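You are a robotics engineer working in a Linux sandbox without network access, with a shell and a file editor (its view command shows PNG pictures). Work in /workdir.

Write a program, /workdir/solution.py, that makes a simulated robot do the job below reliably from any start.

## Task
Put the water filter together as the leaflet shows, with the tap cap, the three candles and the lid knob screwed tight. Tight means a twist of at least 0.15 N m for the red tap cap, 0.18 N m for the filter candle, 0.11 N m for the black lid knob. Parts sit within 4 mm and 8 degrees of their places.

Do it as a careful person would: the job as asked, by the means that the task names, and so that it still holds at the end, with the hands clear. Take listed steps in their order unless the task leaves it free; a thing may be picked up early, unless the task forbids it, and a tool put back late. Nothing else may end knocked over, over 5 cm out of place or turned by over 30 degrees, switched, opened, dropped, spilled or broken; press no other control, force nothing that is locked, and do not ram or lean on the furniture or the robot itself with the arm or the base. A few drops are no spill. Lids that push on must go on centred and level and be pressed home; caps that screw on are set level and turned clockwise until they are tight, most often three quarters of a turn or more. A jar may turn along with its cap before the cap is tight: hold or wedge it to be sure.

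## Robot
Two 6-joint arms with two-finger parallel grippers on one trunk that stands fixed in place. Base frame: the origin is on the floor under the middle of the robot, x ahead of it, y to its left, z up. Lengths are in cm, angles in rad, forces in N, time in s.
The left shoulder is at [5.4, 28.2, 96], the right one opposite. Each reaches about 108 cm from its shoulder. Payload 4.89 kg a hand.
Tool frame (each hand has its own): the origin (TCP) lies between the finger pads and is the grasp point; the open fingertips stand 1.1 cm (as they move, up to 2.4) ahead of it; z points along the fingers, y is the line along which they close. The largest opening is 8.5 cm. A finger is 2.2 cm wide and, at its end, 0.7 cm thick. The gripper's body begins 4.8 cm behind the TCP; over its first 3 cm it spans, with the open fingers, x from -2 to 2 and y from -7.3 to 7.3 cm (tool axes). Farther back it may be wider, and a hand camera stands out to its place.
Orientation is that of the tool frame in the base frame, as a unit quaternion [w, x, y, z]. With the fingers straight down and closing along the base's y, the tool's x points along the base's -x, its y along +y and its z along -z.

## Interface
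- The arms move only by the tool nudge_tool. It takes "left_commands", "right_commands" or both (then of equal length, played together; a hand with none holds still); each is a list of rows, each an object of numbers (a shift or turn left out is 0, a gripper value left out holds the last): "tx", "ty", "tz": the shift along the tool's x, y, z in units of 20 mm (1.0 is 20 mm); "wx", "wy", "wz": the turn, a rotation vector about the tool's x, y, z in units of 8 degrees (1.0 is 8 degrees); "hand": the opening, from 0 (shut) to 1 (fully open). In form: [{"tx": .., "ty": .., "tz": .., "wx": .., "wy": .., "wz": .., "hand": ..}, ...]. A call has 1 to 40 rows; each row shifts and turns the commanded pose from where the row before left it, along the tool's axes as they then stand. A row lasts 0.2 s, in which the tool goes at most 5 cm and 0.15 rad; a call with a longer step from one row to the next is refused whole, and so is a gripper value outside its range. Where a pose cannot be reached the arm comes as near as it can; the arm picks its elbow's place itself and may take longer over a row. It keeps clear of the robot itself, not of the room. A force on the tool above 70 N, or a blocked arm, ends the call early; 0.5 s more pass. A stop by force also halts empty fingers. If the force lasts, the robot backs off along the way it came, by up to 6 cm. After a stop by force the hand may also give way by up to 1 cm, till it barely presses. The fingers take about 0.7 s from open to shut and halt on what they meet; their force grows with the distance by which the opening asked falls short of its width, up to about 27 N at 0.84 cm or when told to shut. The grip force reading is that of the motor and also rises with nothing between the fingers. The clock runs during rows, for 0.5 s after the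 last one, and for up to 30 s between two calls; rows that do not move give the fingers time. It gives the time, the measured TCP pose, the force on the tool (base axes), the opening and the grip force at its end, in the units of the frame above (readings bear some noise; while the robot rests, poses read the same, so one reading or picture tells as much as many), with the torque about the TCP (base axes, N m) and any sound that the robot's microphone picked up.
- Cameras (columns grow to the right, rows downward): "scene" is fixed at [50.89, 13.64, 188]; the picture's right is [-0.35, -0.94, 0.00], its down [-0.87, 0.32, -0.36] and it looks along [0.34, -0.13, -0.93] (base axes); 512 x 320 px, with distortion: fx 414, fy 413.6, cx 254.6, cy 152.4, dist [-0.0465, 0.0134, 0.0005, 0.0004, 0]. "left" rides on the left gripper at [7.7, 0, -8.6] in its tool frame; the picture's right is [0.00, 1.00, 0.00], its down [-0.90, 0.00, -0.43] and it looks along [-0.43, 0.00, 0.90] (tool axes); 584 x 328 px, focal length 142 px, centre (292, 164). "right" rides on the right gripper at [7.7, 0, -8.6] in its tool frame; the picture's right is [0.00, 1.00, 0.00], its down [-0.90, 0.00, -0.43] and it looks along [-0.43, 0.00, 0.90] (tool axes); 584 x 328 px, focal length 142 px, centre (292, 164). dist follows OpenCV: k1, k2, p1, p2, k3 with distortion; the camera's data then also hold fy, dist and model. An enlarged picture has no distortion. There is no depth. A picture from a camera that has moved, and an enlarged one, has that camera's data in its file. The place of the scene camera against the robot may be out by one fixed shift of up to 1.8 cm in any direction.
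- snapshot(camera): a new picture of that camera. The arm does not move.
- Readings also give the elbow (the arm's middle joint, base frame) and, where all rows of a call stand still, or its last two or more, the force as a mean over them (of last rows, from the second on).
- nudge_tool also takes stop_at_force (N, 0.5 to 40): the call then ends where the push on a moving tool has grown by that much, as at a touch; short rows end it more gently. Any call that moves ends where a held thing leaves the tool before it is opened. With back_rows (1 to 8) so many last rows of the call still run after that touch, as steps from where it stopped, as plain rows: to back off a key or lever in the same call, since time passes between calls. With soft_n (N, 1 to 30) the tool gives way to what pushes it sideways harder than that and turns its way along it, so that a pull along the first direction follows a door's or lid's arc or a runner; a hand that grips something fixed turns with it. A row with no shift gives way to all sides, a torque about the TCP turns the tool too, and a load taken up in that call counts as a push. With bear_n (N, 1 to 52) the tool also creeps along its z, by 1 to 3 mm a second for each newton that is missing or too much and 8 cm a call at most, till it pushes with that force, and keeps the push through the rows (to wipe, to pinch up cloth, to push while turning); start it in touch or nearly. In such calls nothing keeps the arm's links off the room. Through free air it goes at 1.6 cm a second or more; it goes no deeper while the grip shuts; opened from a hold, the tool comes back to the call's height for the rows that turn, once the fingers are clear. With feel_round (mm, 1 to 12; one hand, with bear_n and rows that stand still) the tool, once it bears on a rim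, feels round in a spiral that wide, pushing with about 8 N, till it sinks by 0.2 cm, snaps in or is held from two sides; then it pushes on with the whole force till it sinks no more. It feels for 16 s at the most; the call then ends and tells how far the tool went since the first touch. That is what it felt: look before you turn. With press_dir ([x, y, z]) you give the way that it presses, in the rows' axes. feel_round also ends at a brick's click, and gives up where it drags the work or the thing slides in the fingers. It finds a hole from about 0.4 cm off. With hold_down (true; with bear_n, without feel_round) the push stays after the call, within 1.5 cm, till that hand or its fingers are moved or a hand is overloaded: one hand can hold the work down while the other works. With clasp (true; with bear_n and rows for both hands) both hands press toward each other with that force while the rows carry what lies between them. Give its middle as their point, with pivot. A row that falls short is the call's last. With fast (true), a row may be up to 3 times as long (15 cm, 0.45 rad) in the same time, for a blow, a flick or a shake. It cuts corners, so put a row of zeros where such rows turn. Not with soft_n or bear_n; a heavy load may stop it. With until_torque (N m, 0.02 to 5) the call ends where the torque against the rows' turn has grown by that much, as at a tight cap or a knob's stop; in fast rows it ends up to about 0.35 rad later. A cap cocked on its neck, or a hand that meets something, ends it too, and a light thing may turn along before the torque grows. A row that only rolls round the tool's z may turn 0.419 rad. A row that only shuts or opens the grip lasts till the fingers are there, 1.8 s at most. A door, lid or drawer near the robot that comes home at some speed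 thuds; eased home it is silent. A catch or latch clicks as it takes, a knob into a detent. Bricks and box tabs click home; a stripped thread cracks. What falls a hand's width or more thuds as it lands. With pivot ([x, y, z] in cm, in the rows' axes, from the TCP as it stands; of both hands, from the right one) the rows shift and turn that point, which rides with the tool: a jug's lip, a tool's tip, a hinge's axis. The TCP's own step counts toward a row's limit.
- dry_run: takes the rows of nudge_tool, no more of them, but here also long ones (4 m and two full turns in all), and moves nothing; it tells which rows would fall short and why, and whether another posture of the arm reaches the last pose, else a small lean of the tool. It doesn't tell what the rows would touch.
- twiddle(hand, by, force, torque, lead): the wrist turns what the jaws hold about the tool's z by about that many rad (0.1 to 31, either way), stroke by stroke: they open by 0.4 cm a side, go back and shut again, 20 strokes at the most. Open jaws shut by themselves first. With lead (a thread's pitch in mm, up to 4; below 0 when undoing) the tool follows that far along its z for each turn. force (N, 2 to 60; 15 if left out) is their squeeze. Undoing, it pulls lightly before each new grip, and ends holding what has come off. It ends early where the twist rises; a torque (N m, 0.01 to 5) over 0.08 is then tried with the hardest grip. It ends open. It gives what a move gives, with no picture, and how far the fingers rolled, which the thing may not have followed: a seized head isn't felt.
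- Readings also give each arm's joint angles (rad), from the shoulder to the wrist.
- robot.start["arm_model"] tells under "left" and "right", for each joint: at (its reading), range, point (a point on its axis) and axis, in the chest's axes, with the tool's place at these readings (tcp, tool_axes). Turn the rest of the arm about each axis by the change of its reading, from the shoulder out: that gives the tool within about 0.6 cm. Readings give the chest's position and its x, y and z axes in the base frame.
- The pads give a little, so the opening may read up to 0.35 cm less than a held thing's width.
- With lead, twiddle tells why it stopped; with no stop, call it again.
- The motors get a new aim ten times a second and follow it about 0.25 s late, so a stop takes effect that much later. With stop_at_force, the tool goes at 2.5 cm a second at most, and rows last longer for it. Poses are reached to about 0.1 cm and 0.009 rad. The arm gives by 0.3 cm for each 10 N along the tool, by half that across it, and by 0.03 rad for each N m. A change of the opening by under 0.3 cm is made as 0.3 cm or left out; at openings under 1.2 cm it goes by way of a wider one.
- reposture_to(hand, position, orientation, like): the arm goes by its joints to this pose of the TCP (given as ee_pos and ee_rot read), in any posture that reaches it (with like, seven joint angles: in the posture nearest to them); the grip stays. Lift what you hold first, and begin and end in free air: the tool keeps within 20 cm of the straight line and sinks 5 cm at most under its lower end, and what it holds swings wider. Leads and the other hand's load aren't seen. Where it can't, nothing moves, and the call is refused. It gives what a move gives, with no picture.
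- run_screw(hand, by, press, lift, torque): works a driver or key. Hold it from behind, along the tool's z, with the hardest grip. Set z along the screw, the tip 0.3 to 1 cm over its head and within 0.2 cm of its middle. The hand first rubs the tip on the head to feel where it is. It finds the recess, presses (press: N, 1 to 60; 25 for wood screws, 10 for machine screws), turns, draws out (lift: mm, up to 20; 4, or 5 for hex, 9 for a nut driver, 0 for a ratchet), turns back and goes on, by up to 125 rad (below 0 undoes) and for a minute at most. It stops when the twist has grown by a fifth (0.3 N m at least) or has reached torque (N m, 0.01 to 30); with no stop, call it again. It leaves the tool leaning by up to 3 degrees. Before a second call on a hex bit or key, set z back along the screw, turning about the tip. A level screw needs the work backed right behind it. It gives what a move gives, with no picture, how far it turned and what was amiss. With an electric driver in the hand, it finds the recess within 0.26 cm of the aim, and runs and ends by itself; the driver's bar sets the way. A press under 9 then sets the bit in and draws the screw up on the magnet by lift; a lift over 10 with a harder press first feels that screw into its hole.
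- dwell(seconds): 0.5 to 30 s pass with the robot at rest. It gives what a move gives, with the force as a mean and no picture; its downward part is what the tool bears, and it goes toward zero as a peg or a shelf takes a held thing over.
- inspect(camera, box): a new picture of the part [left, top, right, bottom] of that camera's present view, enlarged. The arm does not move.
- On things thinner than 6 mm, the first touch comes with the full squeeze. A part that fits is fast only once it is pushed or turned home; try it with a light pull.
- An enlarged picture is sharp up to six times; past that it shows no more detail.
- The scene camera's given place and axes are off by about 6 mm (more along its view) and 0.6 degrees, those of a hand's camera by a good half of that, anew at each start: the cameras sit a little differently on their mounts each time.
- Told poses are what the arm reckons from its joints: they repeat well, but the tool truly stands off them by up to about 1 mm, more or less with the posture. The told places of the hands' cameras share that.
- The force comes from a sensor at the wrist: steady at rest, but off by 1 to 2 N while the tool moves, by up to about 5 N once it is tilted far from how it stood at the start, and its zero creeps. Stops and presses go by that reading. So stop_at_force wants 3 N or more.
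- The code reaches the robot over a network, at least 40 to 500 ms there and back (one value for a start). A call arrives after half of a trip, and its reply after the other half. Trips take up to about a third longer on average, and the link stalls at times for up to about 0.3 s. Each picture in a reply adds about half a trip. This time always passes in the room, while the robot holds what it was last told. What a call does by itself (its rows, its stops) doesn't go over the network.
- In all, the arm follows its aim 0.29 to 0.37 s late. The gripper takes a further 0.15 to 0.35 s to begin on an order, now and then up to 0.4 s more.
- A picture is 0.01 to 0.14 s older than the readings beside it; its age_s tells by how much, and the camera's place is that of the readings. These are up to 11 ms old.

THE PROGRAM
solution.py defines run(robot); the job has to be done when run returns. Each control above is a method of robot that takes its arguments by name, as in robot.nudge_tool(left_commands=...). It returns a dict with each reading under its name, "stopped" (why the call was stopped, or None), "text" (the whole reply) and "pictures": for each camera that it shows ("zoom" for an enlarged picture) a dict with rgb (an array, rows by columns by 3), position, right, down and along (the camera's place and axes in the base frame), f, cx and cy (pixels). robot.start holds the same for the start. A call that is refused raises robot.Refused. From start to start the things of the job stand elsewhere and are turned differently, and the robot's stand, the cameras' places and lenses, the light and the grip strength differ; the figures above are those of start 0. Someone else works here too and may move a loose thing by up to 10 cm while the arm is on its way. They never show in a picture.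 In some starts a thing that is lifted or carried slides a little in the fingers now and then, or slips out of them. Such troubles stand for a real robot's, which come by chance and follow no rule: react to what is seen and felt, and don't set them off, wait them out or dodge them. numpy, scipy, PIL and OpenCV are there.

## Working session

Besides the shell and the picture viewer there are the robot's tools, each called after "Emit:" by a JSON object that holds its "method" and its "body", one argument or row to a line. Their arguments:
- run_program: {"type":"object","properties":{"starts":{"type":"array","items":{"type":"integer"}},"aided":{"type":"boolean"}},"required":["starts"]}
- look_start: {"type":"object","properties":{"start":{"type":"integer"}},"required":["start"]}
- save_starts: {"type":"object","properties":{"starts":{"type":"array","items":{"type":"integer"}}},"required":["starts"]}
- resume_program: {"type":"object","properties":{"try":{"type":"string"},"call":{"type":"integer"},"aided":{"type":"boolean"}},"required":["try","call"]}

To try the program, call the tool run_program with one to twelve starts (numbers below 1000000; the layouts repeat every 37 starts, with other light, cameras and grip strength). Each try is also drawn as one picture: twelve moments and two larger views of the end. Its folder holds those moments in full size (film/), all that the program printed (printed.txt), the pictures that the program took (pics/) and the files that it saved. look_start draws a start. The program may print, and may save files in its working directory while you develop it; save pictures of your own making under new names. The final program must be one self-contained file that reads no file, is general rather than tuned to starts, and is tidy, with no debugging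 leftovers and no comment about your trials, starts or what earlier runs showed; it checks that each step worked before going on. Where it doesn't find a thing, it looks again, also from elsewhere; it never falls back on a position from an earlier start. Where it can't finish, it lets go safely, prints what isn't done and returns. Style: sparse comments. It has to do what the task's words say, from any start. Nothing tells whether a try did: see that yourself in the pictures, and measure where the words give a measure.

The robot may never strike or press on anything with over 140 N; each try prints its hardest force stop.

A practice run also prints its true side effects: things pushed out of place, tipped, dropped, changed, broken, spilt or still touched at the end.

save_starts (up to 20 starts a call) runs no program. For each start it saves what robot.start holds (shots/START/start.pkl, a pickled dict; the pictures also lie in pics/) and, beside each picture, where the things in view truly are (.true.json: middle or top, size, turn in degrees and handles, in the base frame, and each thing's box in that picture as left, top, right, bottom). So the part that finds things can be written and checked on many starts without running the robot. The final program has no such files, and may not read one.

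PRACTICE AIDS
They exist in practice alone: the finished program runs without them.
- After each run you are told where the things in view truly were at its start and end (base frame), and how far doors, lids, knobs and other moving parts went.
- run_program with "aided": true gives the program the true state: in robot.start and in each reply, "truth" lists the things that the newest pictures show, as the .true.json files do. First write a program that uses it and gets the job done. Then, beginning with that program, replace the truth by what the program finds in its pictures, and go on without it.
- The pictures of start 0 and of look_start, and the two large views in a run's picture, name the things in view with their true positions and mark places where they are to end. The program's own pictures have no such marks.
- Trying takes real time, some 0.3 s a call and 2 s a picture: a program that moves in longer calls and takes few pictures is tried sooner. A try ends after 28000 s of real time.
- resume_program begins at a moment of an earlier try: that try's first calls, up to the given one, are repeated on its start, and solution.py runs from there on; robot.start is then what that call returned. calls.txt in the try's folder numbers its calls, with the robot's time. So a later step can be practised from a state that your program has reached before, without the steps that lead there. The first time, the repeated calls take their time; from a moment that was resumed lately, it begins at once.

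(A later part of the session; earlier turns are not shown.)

View /workdir/tmp/m.png

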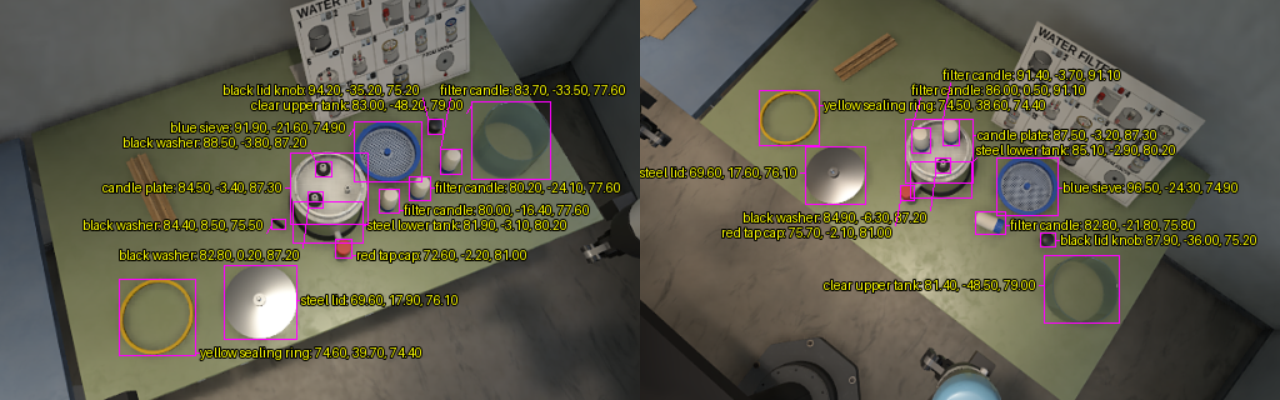

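```bash
cd /workdir && wc -l src/* && cat build.sh && cat src/a_head.py src/b_shapes.py
```

```text
   56 src/a_head.py
  121 src/b_shapes.py
  270 src/c_vision.py
  212 src/d_arm.py
  657 src/e_job.py
 1316 total
#!/bin/bash
cd /workdir
if [ -z "$1" ]; then
  cat src/*.py | python3 -c "
import sys,re
s=sys.stdin.read()
s=s.replace('    def note(self, *args):\n        pass\n\n','')
s=re.sub(r'(?m)^ *self\.note\(.*\n','',s)
sys.stdout.write(s.rstrip()+'\n')" > solution.py
else cat src/*.py dev/hooks.py "$@" > solution.py; fi
python3 -m py_compile solution.py
"""Assembles the water filter: pin, tap cap, cartridge, plate, washers, candles, ring, upper tank, sieve, lid, knob.

Every part is a solid of revolution. Its outline is fitted to pictures of the hand cameras, on the table, in the
fingers and in its place. Lengths are in cm, angles in rad.
"""
from functools import cached_property

import cv2
import numpy as np
from scipy.ndimage import distance_transform_edt, maximum_filter
from scipy.spatial.transform import Rotation

UP = np.array([0., 0., 1.])
DEG = np.pi / 180
TABLE = 74.


class Trouble(Exception):
    """A step has not worked."""


def turn(vector):
    return Rotation.from_rotvec(vector).as_matrix()


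def turn_of(matrix):
    return Rotation.from_matrix(matrix).as_rotvec()


def heading(angle):
    return np.array([np.cos(angle), np.sin(angle), 0.])


def bearing(vector):
    return np.arctan2(vector[1], vector[0])


def wrap(angle, period=2 * np.pi):
    return (angle + period / 2) % period - period / 2


def span(vector):
    return np.hypot(vector[..., 0], vector[..., 1])


def unit(vector):
    return vector / np.linalg.norm(vector)


def swing(a, b):
    """The shortest rotation that takes direction a to direction b."""
    axis = np.cross(a, b)
    size = np.linalg.norm(axis)
    return turn(axis / max(size, 1e-9) * np.arctan2(size, a @ b))


# ---------------------------------------------------------------- the parts

class Shape:
    """A profile of (radius, height, edge, colour) points, running from the bottom round the outside to the top.

    edge weighs how clearly that circle shows; colour is that of the face which ends there.
    """
    CELL = .05

    def __init__(self, *points, glass=False):
        self.profile = np.array([p[:2] for p in points], float)
        self.edges = [p[2] for p in points]
        self.colours = [p[3] if len(p) > 3 else None for p in points]
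        self.glass = glass
        self.radius, self.height = self.profile.max(0)

    @cached_property
    def distances(self):
        """Distance to the solid and all that lies under it, by height (from -4) and radius."""
        solid = np.zeros((int((self.height + 8) / self.CELL), int((self.radius + 4) / self.CELL)), np.uint8)
        cv2.fillPoly(solid, [np.round((self.profile + [0, 4]) / self.CELL).astype(np.int32)], 1)
        solid = np.maximum.accumulate(solid[::-1], 0)[::-1]
        return (distance_transform_edt(1 - solid) - distance_transform_edt(solid)) * self.CELL

    def hides(self, points, eye):
        """Which points the solid hides from the eye, both in its own frame."""
        rays = eye - points
        length = np.linalg.norm(rays, axis=1)[:, None]
        (r0, z0), (r1, z1) = self.profile[:-1].T, self.profile[1:].T
        flat = z0 == z1
        slope = (r1 - r0) / np.where(flat, 1, z1 - z0)
        (x, y, z), (dx, dy, dz) = points.T[..., None], (rays / length).T[..., None]
        t = (z0 - z) / np.where(np.abs(dz) < 1e-9, 1e-9, dz)
        r = np.hypot(x + t * dx, y + t * dy)
        hit = flat & (t > .06) & (t < length) & ((r - r0) * (r - r1) < 0)
        r = r0 + slope * (z - z0)
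        a, b, c = dx * dx + dy * dy - (slope * dz) ** 2, x * dx + y * dy - r * slope * dz, x * x + y * y - r * r
        root = np.sqrt(np.maximum(b * b - a * c, 0))
        for sign in (-1, 1):
            t = (sign * root - b) / np.where(np.abs(a) < 1e-9, 1e-9, a)
            hit |= ~flat & (root > 0) & (t > .06) & (t < length) & ((z + t * dz - z0) * (z + t * dz - z1) < 0)
        return hit.any(1)


SHAPES = {
    'tank': Shape((0, 0, 0), (7.98, 0, .5), (7.98, 2.5, .5, 'black'), (7.48, 3, .5), (7.48, 12.5, 1), (7.25, 12.5, .5),
                  (7.25, 3.4, .3), (2.7, 3.4, .3), (2.7, 4.5, .5), (2.35, 4.5, .3), (2.35, 3.4, .3), (0, 3.4, 0, 'grey')),
    'tap': Shape((0, 0, 0), (1.1, 0, .7), (1.1, 2.8, .7, 'white'), (1, 2.9, .3), (.77, 2.9, .3, 'white'), (.66, 2.78, 1),
                 (.66, .5, 0), (0, .5, 0)),
    'pin': Shape((0, 0, 0), (.48, 0, 0), (.6, .12, .7), (.6, 3.28, 1, 'orange'), (.48, 3.4, .4), (0, 3.4, 0, 'orange')),
    'cap': Shape((0, 0, 0), (1.55, 0, .7), (1.55, 2.9, 1, 'red'), (1.4, 3.05, .4), (0, 3.05, 0, 'red')),
    'cartridge': Shape((0, 0, 0), (2.1, 0, 0), (2.25, .15, .7), (2.25, 1.57, .7, 'white'), (2.25, 5.17, .7),
                       (2.25, 6.6, 1, 'white'), (2.1, 6.75, .4), (0, 6.75, 0, 'white')),
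    'plate': Shape((0, 0, 0), (6.9, 0, 0), (7.1, .8, 0), (7.9, .8, .7), (7.9, 1.3, 1), (7.08, 1.3, .5, 'white'),
                   (7.08, 2.9, .5), (6.88, 3.1, .3), (6.6, 3.1, 1, 'white'), (6.6, 1.3, .5), (0, 1.3, 0, 'white')),
    'stud': Shape((0, 0, 0), (.58, 0, .3), (.58, 1.85, .3, 'white'), (.45, 2, .3), (.3, 2, 1), (0, 2, 0, 'black')),
    'washer': Shape((.68, .05, .5), (1.6, 0, .7), (1.6, .5, 1, 'black'), (.75, .5, .7, 'black'), (.68, .05, 0)),
    'candle': Shape((0, 0, 0), (1.8, 0, .7), (1.8, 1.8, 1, 'blue'), (1.8, 6.2, 0, 'white'), (1.5, 6.9, 1),
                    (0, 7.2, 0, 'white')),
    'ring': Shape((7.16, 0, .5), (7.9, 0, .7), (7.9, .88, 1), (7.2, .88, 1, 'yellow'), (7.16, 0, 0)),
    'upper tank': Shape((7.2, 0, .5), (7.5, 0, 1), (7.5, 10, 1, 'teal'), (7.2, 10, .5), (7.2, 0, 0), glass=True),
    'sieve': Shape((0, 0, 0), (6.9, 0, .3), (6.9, 1.4, 0), (7.8, 1.4, .5), (7.8, 1.78, 1), (6.63, 1.78, 1, 'blue'),
                   (6.63, .33, 1), (.79, .33, 1), (.79, 1.78, .5, 'blue'), (0, 1.78, 0, 'blue')),
    'lid': Shape((0, 0, 0), (6.5, 0, 0), (6.5, .7, 0), (7.8, .7, .5), (7.8, .94, 1), (1.3, 1.6, .5, 'grey'),
                 (1.3, 2.8, .5), (.36, 2.8, .3), (.36, 4.2, .3), (0, 4.2, 0)),
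    'knob': Shape((0, 0, 0), (1.6, 0, 1), (1.6, 2.2, .5, 'black'), (1.31, 2.5, .3), (0, 2.5, 0, 'black')),
}


class Body:
    """A part: the middle of its foot, and its axes."""

    def __init__(self, kind, pos, rot=None):
        self.kind, self.shape = kind, SHAPES[kind]
        self.pos = np.array(pos, float)
        self.rot = np.eye(3) if rot is None else np.array(rot)

    def copy(self):
        return Body(self.kind, self.pos, self.rot)

    @property
    def middle(self):
        return self.pos + self.rot[:, 2] * self.shape.height / 2

    @property
    def top(self):
        return self.pos[2] + self.shape.height

    @property
    def lean(self):
        return np.arccos(np.clip(self.rot[2, 2], -1, 1))

    def local(self, points):
        return (points - self.pos) @ np.linalg.inv(self.rot).T

    def world(self, points):
        return points @ self.rot.T + self.pos

    def distance(self, points):
        table, cell = self.shape.distances, self.shape.CELL
        p = self.local(points)
        rows = np.clip(np.round((p[..., 2] + 4) / cell).astype(int), 0, table.shape[0] - 1)
        return table[rows, np.minimum(np.round(span(p) / cell).astype(int), table.shape[1] - 1)]


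def finger_tip(opening):
    """How far the fingertips stand ahead of the TCP."""
    return np.sqrt(5.67 ** 2 - (opening / 2 - .55) ** 2) - 3.25


def hand_boxes(opening):
    """The gripper as boxes (low corner, high corner) in the tool frame."""
    y, z = opening / 2, finger_tip(opening)
    finger = [((-1.1, y, z - 3.8), (1.1, y + .7, z)), ((-.8, y + .7, z - 4.2), (.8, y + 1.25, z - .55)),
              ((-1.5, y, z - 5.6), (1.5, y + 3.1, z - 3.9)), ((-1.5, 2, -9.8), (1.5, min(7.3, y + 5.2), z - 5.6))]
    mirrored = [((a[0], -b[1], a[2]), (b[0], -a[1], b[2])) for a, b in finger]
    body = [((-2, -4.2, -9), (2, 4.2, -4.8)), ((-5.4, -3.8, -15), (3.8, 3.8, -9)),
            ((-5, -5, -30), (5, 5, -15)), ((6.4, -2.2, -12), (10, 2.2, -8))]
    return np.array(finger + mirrored + body)
```

```bash
cd /workdir && cat src/c_vision.py
```

```text
# ---------------------------------------------------------------- seeing

class View:
    """A picture, with the camera's corrected pose and the pose of the hand that carries it."""

    def __init__(self, picture, tool, opening, mount, table_colour=None):
        self.rgb = picture['rgb']
        self.size = np.array(self.rgb.shape[1::-1])
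        self.f = picture['f']
        self.centre = np.array([picture['cx'], picture['cy']]) - .5
        self.tool, self.opening = tool, opening
        self.image = cv2.GaussianBlur(np.sqrt(self.rgb.astype(np.float32) + 6), (0, 0), 1)
        self.table_colour = table_colour
        self.masks = {}
        self.set_mount(mount)

    def set_mount(self, mount):
        self.eye, self.axes = self.tool[0] + self.tool[1] @ mount[0], self.tool[1] @ mount[1]

    def project(self, points):
        p = (points - self.eye) @ self.axes
        return self.centre + self.f * p[..., :2] / np.maximum(p[..., 2:], .01)

    def scale(self, point):
        """Pixels a cm at a point."""
        return self.f / max((point - self.eye) @ self.axes[:, 2], 1)

    @staticmethod
    def sample(image, pixels):
        pixels = pixels.astype(np.float32)
        return cv2.remap(image, pixels[..., 0], pixels[..., 1], cv2.INTER_LINEAR)

    @cached_property
    def grain(self):
        """Edge direction (as a doubled angle), with a length near 1 on a clear edge."""
        gx, gy = (cv2.Sobel(self.image, cv2.CV_32F, *d, scale=1 / 8) for d in ((1, 0), (0, 1)))
        xx, yy, xy = (cv2.GaussianBlur((a * b).sum(2), (0, 0), .7) for a, b in ((gx, gx), (gy, gy), (gx, gy)))
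        floor = 2 * np.median(xx + yy) + .08 ** 2
        return np.dstack([xx - yy, 2 * xy]) / (xx + yy + min(floor, .2 ** 2))[..., None]

    @cached_property
    def tones(self):
        """Redness, blueness and brightness as logarithms, all zero on the table."""
        r, g, b = 2 * np.log(self.image).transpose(2, 0, 1)
        tones = np.dstack([r - g, b - g, np.maximum(r, np.maximum(g, b))])
        return tones if self.table_colour is None else tones - np.float32(self.table_colour)

    def mask(self, colour):
        if colour not in self.masks:
            self.masks[colour] = COLOURS[colour](*self.tones.transpose(2, 0, 1)).astype(np.float32)
        return self.masks[colour]

    def sees(self, points, others=()):
        """Which points lie in the picture and are hidden neither by the hand nor by the other bodies."""
        pixels = self.project(points)
        seen = ((pixels > 3) & (pixels < self.size - 4)).all(1)
        eye = (self.eye - self.tool[0]) @ self.tool[1]
        rays = (points - self.eye) @ self.tool[1] + 1e-9
        boxes = hand_boxes(self.opening)[:9, :, None] + np.array([-.08, .08])[:, None, None]
        t = (boxes - eye) / rays
        enter, leave = t.min(1).max(2), t.max(1).min(2)
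        seen &= ~((enter < leave) & (leave > 0) & (enter < 1)).any(0)
        for other in others:
            if not other.shape.glass and seen.any():
                seen[seen] = ~other.shape.hides(other.local(points[seen]), other.local(self.eye))
        return seen


def above(value, level, width):
    return np.clip((value - level) / width + .5, 0, 1)


def within(value, low, high, width):
    return above(value, low, width) * above(-value, -high, width)


COLOURS = {
    'red': lambda r, b, v: above(r, .42, .15) * above(b, -.08, .1),
    'orange': lambda r, b, v: above(r, .36, .12) * above(-b, .1, .1),
    'yellow': lambda r, b, v: within(r, .12, .36, .08) * above(-b, .42, .15),
    'blue': lambda r, b, v: above(b, .4, .15) * above(-r, .03, .1),
    'white': lambda r, b, v: within(b, .07, .4, .06) * within(r, -.03, .2, .06) * above(v, -.5, .3),
    'grey': lambda r, b, v: within(b, .1, .48, .08) * within(r, -.08, .2, .06),
    'black': lambda r, b, v: above(b, .05, .1) * above(-v, .45, .2) * within(r, -.15, .28, .1),
    'teal': lambda r, b, v: within(r, -.25, -.03, .04) * within(b, .03, .4, .06),
}


class Outline:
    """The edges and the coloured faces of a body that a view should show."""

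    def __init__(self, view, body, others=(), pitch=6):
        shape, eye = body.shape, body.local(view.eye)
        step = pitch / view.scale(body.middle)
        points, tangents, weights, faces, colours = [], [], [], [], []

        def circle(radius, height, most):
            angles = np.linspace(0, 2 * np.pi, int(np.clip(2 * np.pi * radius / step, 12, most)), endpoint=False)
            return np.c_[radius * np.cos(angles), radius * np.sin(angles), 0 * angles + height]

        for i, (r, z) in enumerate(shape.profile):
            r0, z0 = shape.profile[max(i - 1, 0)]
            if shape.edges[i]:
                points.append(circle(r, z, 90))
                tangents.append(np.cross(UP, points[-1]) / r)
                weights.append(np.full(len(points[-1]), shape.edges[i] * min(r * 2 * np.pi / step / len(points[-1]), 1.5)))
            if r == r0 and z - z0 > .45 and span(eye) > 1.1 * r:
                count = int(np.clip((z - z0) * span(eye) / np.linalg.norm(eye) / step, 1, 25))
                heights = z0 + (z - z0) * (np.arange(count) + .5) / count
                for sign in (-1, 1):
                    side = heading(bearing(eye) + sign * np.arccos(r / span(eye))) * (r + .004)
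                    points.append(side + heights[:, None] * UP)
                    tangents.append(np.tile(UP, (count, 1)))
                    weights.append(np.ones(count))
            if shape.colours[i]:
                for mix in (.35, .65):
                    faces.append(circle(r0 + mix * (r - r0) + .01, z0 + mix * (z - z0) + .01, 16))
                    colours += [shape.colours[i]] * len(faces[-1])
        count = sum(map(len, points))
        both = np.vstack(points + faces)
        open_ = np.ones(len(both), bool) if shape.glass else ~shape.hides(both, eye)
        both = body.world(both)
        seen = open_ & view.sees(both, others)
        weights = np.concatenate(weights)
        self.view = view
        self.share = weights[seen[:count]].sum() / max(weights[open_[:count]].sum(), 1e-9)
        self.points, self.weights = both[:count][seen[:count]], weights[seen[:count]]
        self.faces, self.colours = both[count:][seen[count:]], np.array(colours)[seen[count:]]
        self.pixels = view.project(self.points)
        along = view.project(self.points + .01 * np.vstack(tangents)[seen[:count]] @ body.rot.T) - self.pixels
        self.normals = along[:, ::-1] * [1, -1] / (np.linalg.norm(along, axis=1)[:, None] + 1e-12)

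    def score(self, shifts=np.zeros((1, 3))):
        """For each shift of the body, how well edges and colours agree with the picture (0 to 1 each)."""
        view = self.view
        if len(self.points) < 8:
            return np.zeros(len(shifts)), np.zeros(len(shifts))
        nx, ny = self.normals.T
        grain = view.sample(view.grain, view.project(self.points + shifts[:, None]))
        edge = (grain * np.c_[nx * nx - ny * ny, 2 * nx * ny]).sum(2) @ self.weights / self.weights.sum()
        shares = [view.sample(view.mask(c), view.project(self.faces[self.colours == c] + shifts[:, None])).mean(1)
                  for c in set(self.colours) if (self.colours == c).sum() > 2]
        return np.maximum(edge, 0), np.mean(shares, 0) if shares else np.full(len(shifts), .5)

    def match(self, reach):
        """For each point: how far off the nearest edge lies, how sure that is, and its pixels a cm of shift."""
        view, normals = self.view, self.normals
        steps = np.arange(-reach - 1, reach + 1.01, .5)
        line = self.pixels[:, None] + steps[:, None] * normals[:, None]
        tones = sum(view.sample(view.image, line + k * (normals[:, ::-1] * [1, -1])[:, None]) for k in (-1.5, 0, 1.5)) / 3
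        slope = np.linalg.norm(tones[:, 2:] - tones[:, :-2], axis=2)
        before, here, after, steps = slope[:, :-2], slope[:, 1:-1], slope[:, 2:], steps[2:-2]
        merit = ((here >= before) & (here >= after)) * here / (here + .4) * np.exp(-.5 * (steps / (.6 * reach)) ** 2)
        best = np.arange(len(merit)), merit.argmax(1)
        a, b, c = before[best], here[best], after[best]
        offsets = steps[best[1]] + np.clip(.25 * (a - c) / np.minimum(a - 2 * b + c, -1e-6), -.5, .5)
        sure = (merit[best] > 0) * b * b / (b * b + .3 ** 2) * self.weights
        p = (self.points - view.eye) @ view.axes
        rates = np.c_[normals, -(normals * p[:, :2]).sum(1) / p[:, 2]] * view.f / p[:, 2:] @ view.axes.T
        return offsets, sure, rates


def robust_step(jacobian, offsets, sure, prior, stiffness, width):
    """A least-squares step that gives little weight to stray edges and is drawn to the prior."""
    step = np.zeros(jacobian.shape[1])
    for _ in range(4):
        weights = sure / (1 + ((offsets - jacobian @ step) / width) ** 2) / 8
        weighted = jacobian.T * weights
        step = np.linalg.solve(weighted @ jacobian + np.diag(stiffness), weighted @ offsets + stiffness * prior)
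    return step


FLAT = (3, 3, 1e-3, 1e-4, 1e-4, 1e-4)


def fit(views, body, others=(), slack=FLAT, axes=np.eye(3), reach=.3):
    """Moves the body onto its edges. slack: how far it may shift and turn, along and about the given axes."""
    moved, stiffness = np.zeros(6), 1 / np.array(slack, float) ** 2
    for share in (1, .7, .45, .3, .15, 0):
        rows = []
        for view in views:
            outline = Outline(view, body, others)
            if len(outline.points) >= 8:
                pixels = max(3, share * reach * view.scale(body.middle))
                offsets, sure, rates = outline.match(pixels)
                rows.append((np.c_[rates @ axes, np.cross(outline.points - body.middle, rates) @ axes], offsets, sure,
                             np.full(len(sure), pixels / 3)))
        if not rows:
            break
        jacobian, offsets, sure, width = (np.concatenate(part) for part in zip(*rows))
        step = robust_step(jacobian, offsets, sure, -moved, stiffness, width)
        moved += step
        middle = body.middle + axes @ step[:3]
        body.rot = turn(axes @ step[3:]) @ body.rot
        body.pos += middle - body.middle
    return body


def merit(edge, colour, weight=.75):
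    return edge * (1 - weight + weight * colour)


def quality(view, body, others=(), weight=.75):
    """How well the picture bears the body out, and how much of it is in sight. weight is that of the colours."""
    outline = Outline(view, body, others)
    return float(merit(*outline.score(), weight)[0]), outline.share


def slide(view, body, radius, others=(), plane=np.eye(3)[:2]):
    """Shifts the body to where it agrees best with the picture, within a radius."""
    step = max(2 / view.scale(body.middle), radius / 20)
    grid = np.arange(-np.ceil(radius / step), np.ceil(radius / step) + .1) * step
    shifts = np.stack(np.meshgrid(grid, grid), -1).reshape(-1, 2) @ plane
    body.pos += shifts[merit(*Outline(view, body, others, 8).score(shifts), .3).argmax()]
    return body


def refine(view, body, radius, others=(), plane=np.eye(3)[:2], **options):
    """The body as the picture has it: close to where it was, unless it fits clearly better farther off."""
    guesses = [fit([view], start, others, **options) for start in (body.copy(), slide(view, body.copy(), radius, others, plane))]
    (near, near_share), (far, far_share) = (quality(view, guess, others, .3) for guess in guesses)
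    return (guesses[1], far, far_share) if far > near + .03 else (guesses[0], near, near_share)


def search(view, kind, height, area, count=4):
    """The best upright bodies of a kind in an area (x0, x1, y0, y1), as (quality, body), best first."""
    step, side = .3, 24
    xs, ys = (np.arange(low, high + side * step, step) for low, high in (area[:2], area[2:]))
    grid = (np.arange(side) - side // 2) * step
    shifts = np.stack(np.meshgrid(grid, grid, [0], indexing='ij'), -1).reshape(-1, 3)
    scores = np.zeros((len(xs), len(ys)))
    for i in range(0, len(xs) - side, side):
        for j in range(0, len(ys) - side, side):
            outline = Outline(view, Body(kind, (xs[i + side // 2], ys[j + side // 2], height)), pitch=8)
            if outline.share > .25:
                scores[i:i + side, j:j + side] = merit(*outline.score(shifts)).reshape(side, side)
    peaks = np.argwhere((scores == maximum_filter(scores, 9)) & (scores > .05))
    found = []
    for i, j in sorted(peaks, key=lambda p: -scores[tuple(p)])[:count]:
        body = fit([view], slide(view, Body(kind, (xs[i], ys[j], height)), .6))
        value, share = quality(view, body)
        found.append((value * min(1, share / .6), body))
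    return sorted(found, key=lambda f: -f[0])


def calibrate(views, body, others, mount):
    """The camera's mount, and the body's place, that make all views of the body agree."""
    moved, stiffness = np.zeros(9), 1 / np.array([.4] * 3 + [.008] * 3 + [3, 3, .3]) ** 2
    for reach in (None, .4, .3, .2, .12, .08, 0, 0):
        rows = []
        for view in views:
            view.set_mount(mount)
            seen = body if reach is not None else fit([view], slide(view, body.copy(), 3, others), others, (3, 3, 1) + FLAT[3:])
            outline = Outline(view, seen, others)
            if len(outline.points) >= 8:
                pixels = max(3, (reach or 0) * view.scale(body.middle))
                offsets, sure, rates = outline.match(pixels)
                axes = view.tool[1]
                rows.append((np.c_[-rates @ axes, -np.cross(outline.points - view.eye, rates) @ axes, rates],
                             offsets + rates @ (seen.pos - body.pos), sure, np.full(len(sure), pixels / 3 if seen is body else 20)))
        jacobian, offsets, sure, width = (np.concatenate(part) for part in zip(*rows))
        step = robust_step(jacobian, offsets, sure, -moved, stiffness, width)
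        moved += step
        mount = mount[0] + step[:3], turn(step[3:6]) @ mount[1]
        body.pos += step[6:]
    for view in views:
        view.set_mount(mount)
    return mount
```

```bash
cd /workdir && cat src/d_arm.py
```

```text
# ---------------------------------------------------------------- moving

CAMERA = np.array([7.7, 0, -8.63]), turn([0, -.4445, 0]) @ turn([0, 0, np.pi / 2])
FULL_OPENING = 8.5
ROW = 'tx', 'ty', 'tz', 'wx', 'wy', 'wz', 'hand'


def tool_axes(yaw, tilt):
    """Fingers down, leaning by tilt toward the direction yaw; they close across that direction."""
    return turn(yaw * UP) @ turn([0, -tilt, 0]) @ np.diag([-1., 1, -1])


def yaw_of(rot):
    return np.arctan2(-rot[0, 1], rot[1, 1])


def blend(a, b, shares):
    """Poses between two others; the hand never turns by way of facing backward."""
    yaws = yaw_of(a[1]), yaw_of(b[1])
    rests = turn(-yaws[0] * UP) @ a[1], turn(-yaws[1] * UP) @ b[1]
    lean = turn_of(rests[1] @ rests[0].T)
    return [(a[0] + s * (b[0] - a[0]), turn((yaws[0] + s * (yaws[1] - yaws[0])) * UP) @ turn(s * lean) @ rests[0])
            for s in shares]


def raised(pose, height):
    return pose[0] + height * UP, pose[1]


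def turned(pose, centre, angle):
    """The pose swung round an upright axis."""
    rot = turn(angle * UP)
    return centre + rot @ (pose[0] - centre), rot @ pose[1]


def pose_gap(a, b):
    return np.linalg.norm(a[0] - b[0]) + 10 * np.linalg.norm(turn_of(a[1].T @ b[1]))


def hand_points(opening):
    """Points over the gripper's surface, closer together on the fingers."""
    points = []
    for i, (low, high) in enumerate(hand_boxes(opening)):
        pitch = .6 if i in (0, 1, 4, 5) else 1.6 if i != 10 else 4
        grid = np.stack(np.meshgrid(*(np.linspace(a, b, int((b - a) / pitch) + 2) for a, b in zip(low, high))), -1)
        grid = grid.reshape(-1, 3)
        points.append(grid[((grid == low) | (grid == high)).any(1)])
    return np.vstack(points)


class Arm:
    def __init__(self, robot, side):
        self.robot, self.side = robot, side
        self.reply = robot.start
        self.aim = self.reading()
        self.offset = np.zeros(3)
        self.asked = FULL_OPENING
        self.mount = CAMERA
        self.table_colour = None
        self.shift = np.zeros(3)
        self.load = None
        self.found = {}
        picture = robot.start['pictures'][side]
        self.lens = picture['f'], np.array([picture['cx'], picture['cy']]), np.array(picture['rgb'].shape[1::-1])
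        model = robot.start['arm_model'][side]
        points, across, tcp = np.array(model['point']), np.array(model['axis'][1]), np.array(model['tcp'])
        self.shoulder = points[0] + robot.start['chest position']
        self.inset = (tcp - points[0]) @ across
        self.wrist = (tcp - points[5]) @ model['tool_axes'][2], np.linalg.norm(np.cross(tcp - points[5], model['tool_axes'][2]))
        self.length = sum(np.linalg.norm(np.cross(points[b] - points[a], across)) for a, b in ((1, 3), (3, 4)))

    def told(self, name):
        return np.array(self.reply[f'{self.side}_{name}'], float)

    def reading(self):
        return self.told('ee_pos'), Rotation.from_quat(np.roll(self.told('ee_rot'), -1)).as_matrix()

    @property
    def pose(self):
        pos, rot = self.reading()
        return pos + self.offset, rot

    @property
    def commanded(self):
        return self.aim[0] + self.offset, self.aim[1]

    @property
    def opening(self):
        return float(self.told('opening'))

    def facing(self, point):
        """The direction in which the arm stretches to reach a point."""
        way = point - self.shoulder
        return bearing(way) - np.arcsin(self.inset / span(way))

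    def spare_reach(self, pose):
        """How much farther the elbow could stretch at this pose."""
        pos, rot = pose
        wrist = pos - self.wrist[0] * rot[:, 2]
        across = heading(self.facing(wrist) + np.pi / 2)
        link = np.cross(rot[:, 2], across)
        joint = wrist - self.wrist[1] * link / np.linalg.norm(link) - self.inset * across
        return self.length - np.linalg.norm(joint - self.shoulder)

    def send(self, rows, **options):
        try:
            self.reply = self.robot.nudge_tool(**{f'{self.side}_commands': rows}, **options)
        except self.robot.Refused as refusal:
            raise Trouble(refusal)
        return self.reply['stopped']

    def follow(self, poses, opening=None, trust=0., **options):
        """Runs through the poses, one a row, and returns why it stopped early, if it did.

        trust is how far the commanded pose is then taken to be the measured one.
        """
        if opening is not None:
            self.asked = opening
        steps = []
        for a, b in zip([self.commanded] + poses, poses):
            count = 1 + int(max(np.linalg.norm(b[0] - a[0]) / 4.5, np.linalg.norm(turn_of(a[1].T @ b[1])) / .147))
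            steps += blend(a, b, np.arange(1, count + 1) / count)
        for first in range(0, len(steps), 40):
            path, rows = [self.aim], []
            for target, axes in steps[first:first + 40]:
                pos, rot = path[-1]
                # rows count in hundredths of a cm and of a degree; what is left over goes into the next row
                shift = np.round((target - self.offset - pos) @ rot, 2)
                twist = np.round(turn_of(rot.T @ axes) / DEG, 2)
                rows.append(dict(zip(ROW, map(float, np.r_[shift / 2, twist / 8, self.asked / FULL_OPENING]))))
                path.append((pos + rot @ shift, rot @ turn(twist * DEG)))
            stopped = self.send(rows, **options)
            here = self.reading()
            if stopped and 'as far along' in stopped:
                passed = [pose for a, b in zip(path, path[1:]) for pose in blend(a, b, np.linspace(0, 1, 11))]
                self.aim = min(passed, key=lambda pose: pose_gap(pose, here))
            elif stopped or trust and pose_gap(path[-1], here) > .4:
                self.aim = here
            else:
                self.aim = blend(path[-1], here, [trust])[0]
            if stopped:
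                return stopped
        return None

    def move(self, *poses, opening=None, step=3., **options):
        """Goes through the poses, easing in and out; step is the most cm a row."""
        path = [self.commanded, *poses]
        rows = [max(np.linalg.norm(b[0] - a[0]) / step, 1e-6,
                    (abs(yaw_of(b[1]) - yaw_of(a[1])) + abs(b[1][2, 0] - a[1][2, 0]) * 1.5 + abs(b[1][2, 1] - a[1][2, 1])) / .13)
                for a, b in zip(path, path[1:])]
        ends = np.r_[0, np.cumsum(rows)]
        count = int(np.ceil(ends[-1])) + (0 if 'stop_at_force' in options else 3)
        pace = np.ones(count) if 'stop_at_force' in options else np.minimum(np.minimum(
            np.arange(1, count + 1) / 2, np.arange(count, 0, -1) / 4), 1)
        marks = np.cumsum(pace) / pace.sum() * ends[-1]
        legs = np.clip(np.searchsorted(ends, marks - 1e-9) - 1, 0, len(rows) - 1)
        return self.follow([blend(path[i], path[i + 1], [(m - ends[i]) / rows[i]])[0] for i, m in zip(legs, marks)],
                           opening, **options)

    def creep(self, pose, force=4, trust=0., step=.4):
        """Goes slowly to a pose. Returns whether it met something on the way."""
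        stopped = self.move(pose, step=step, stop_at_force=force, trust=trust)
        if stopped and 'as much as was asked' not in stopped:
            raise Trouble(stopped)
        return bool(stopped)

    def bear(self, force, seconds):
        """Presses straight down with a force, and eases off again."""
        down = [float(c) for c in -self.aim[1][2]]
        self.follow([self.commanded] * int(seconds * 5), bear_n=force, press_dir=down, trust=1)
        self.creep(raised(self.commanded, -1), 3)

    def grip(self, opening):
        self.asked = opening
        self.send([{'hand': opening / FULL_OPENING}])
        return self.opening

    def picture(self, box):
        shot = self.robot.inspect(camera=self.side, box=[int(b) for b in box])['pictures']['zoom']
        rot = Rotation.from_matrix(np.c_[shot['right'], shot['down'], shot['along']] @ CAMERA[1].T).as_matrix()
        pos = np.array(shot['position']) - rot @ CAMERA[0]
        self.offset = np.clip(pos - self.reading()[0], -.25, .25) + self.shift
        return View(shot, (pos + self.shift, rot), self.opening, self.mount, self.table_colour)

    def look(self, *bodies, margin=1.):
        """An enlarged picture that holds these bodies."""
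        f, centre, size = self.lens
        pos, rot = self.pose
        points = np.vstack([b.world(heading(a) * (b.shape.radius + margin) + z * UP)[None] for b in bodies
                            for a in np.arange(12) * np.pi / 6 for z in (-margin / 2, b.shape.height + margin / 2)])
        points = ((points - pos) @ rot - self.mount[0]) @ self.mount[1]
        pixels = np.clip(centre + f * points[:, :2] / np.maximum(points[:, 2:], .5), 0, size)
        low, high = pixels.min(0), pixels.max(0)
        half = size / 2 * np.clip(((high - low) / size).max(), 1 / 6, 1)
        middle = np.clip((low + high) / 2, half, size - half)
        return self.picture(np.r_[middle - half, middle + half])

    def hold(self, body, pose=None):
        pos, rot = pose or self.pose
        self.load = Body(body.kind, (body.pos - pos) @ rot, rot.T @ body.rot)

    def held(self, pose=None):
        """The held part as it stands with the hand at a pose."""
        pos, rot = pose or self.pose
        return Body(self.load.kind, pos + rot @ self.load.pos, rot @ self.load.rot)

    def pose_for(self, place, near):
        """The pose, much like near, in which the held part stands upright with its foot at place."""
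        rot = swing(near @ self.load.rot[:, 2], UP) @ near
        return place - rot @ self.load.pos, rot
```

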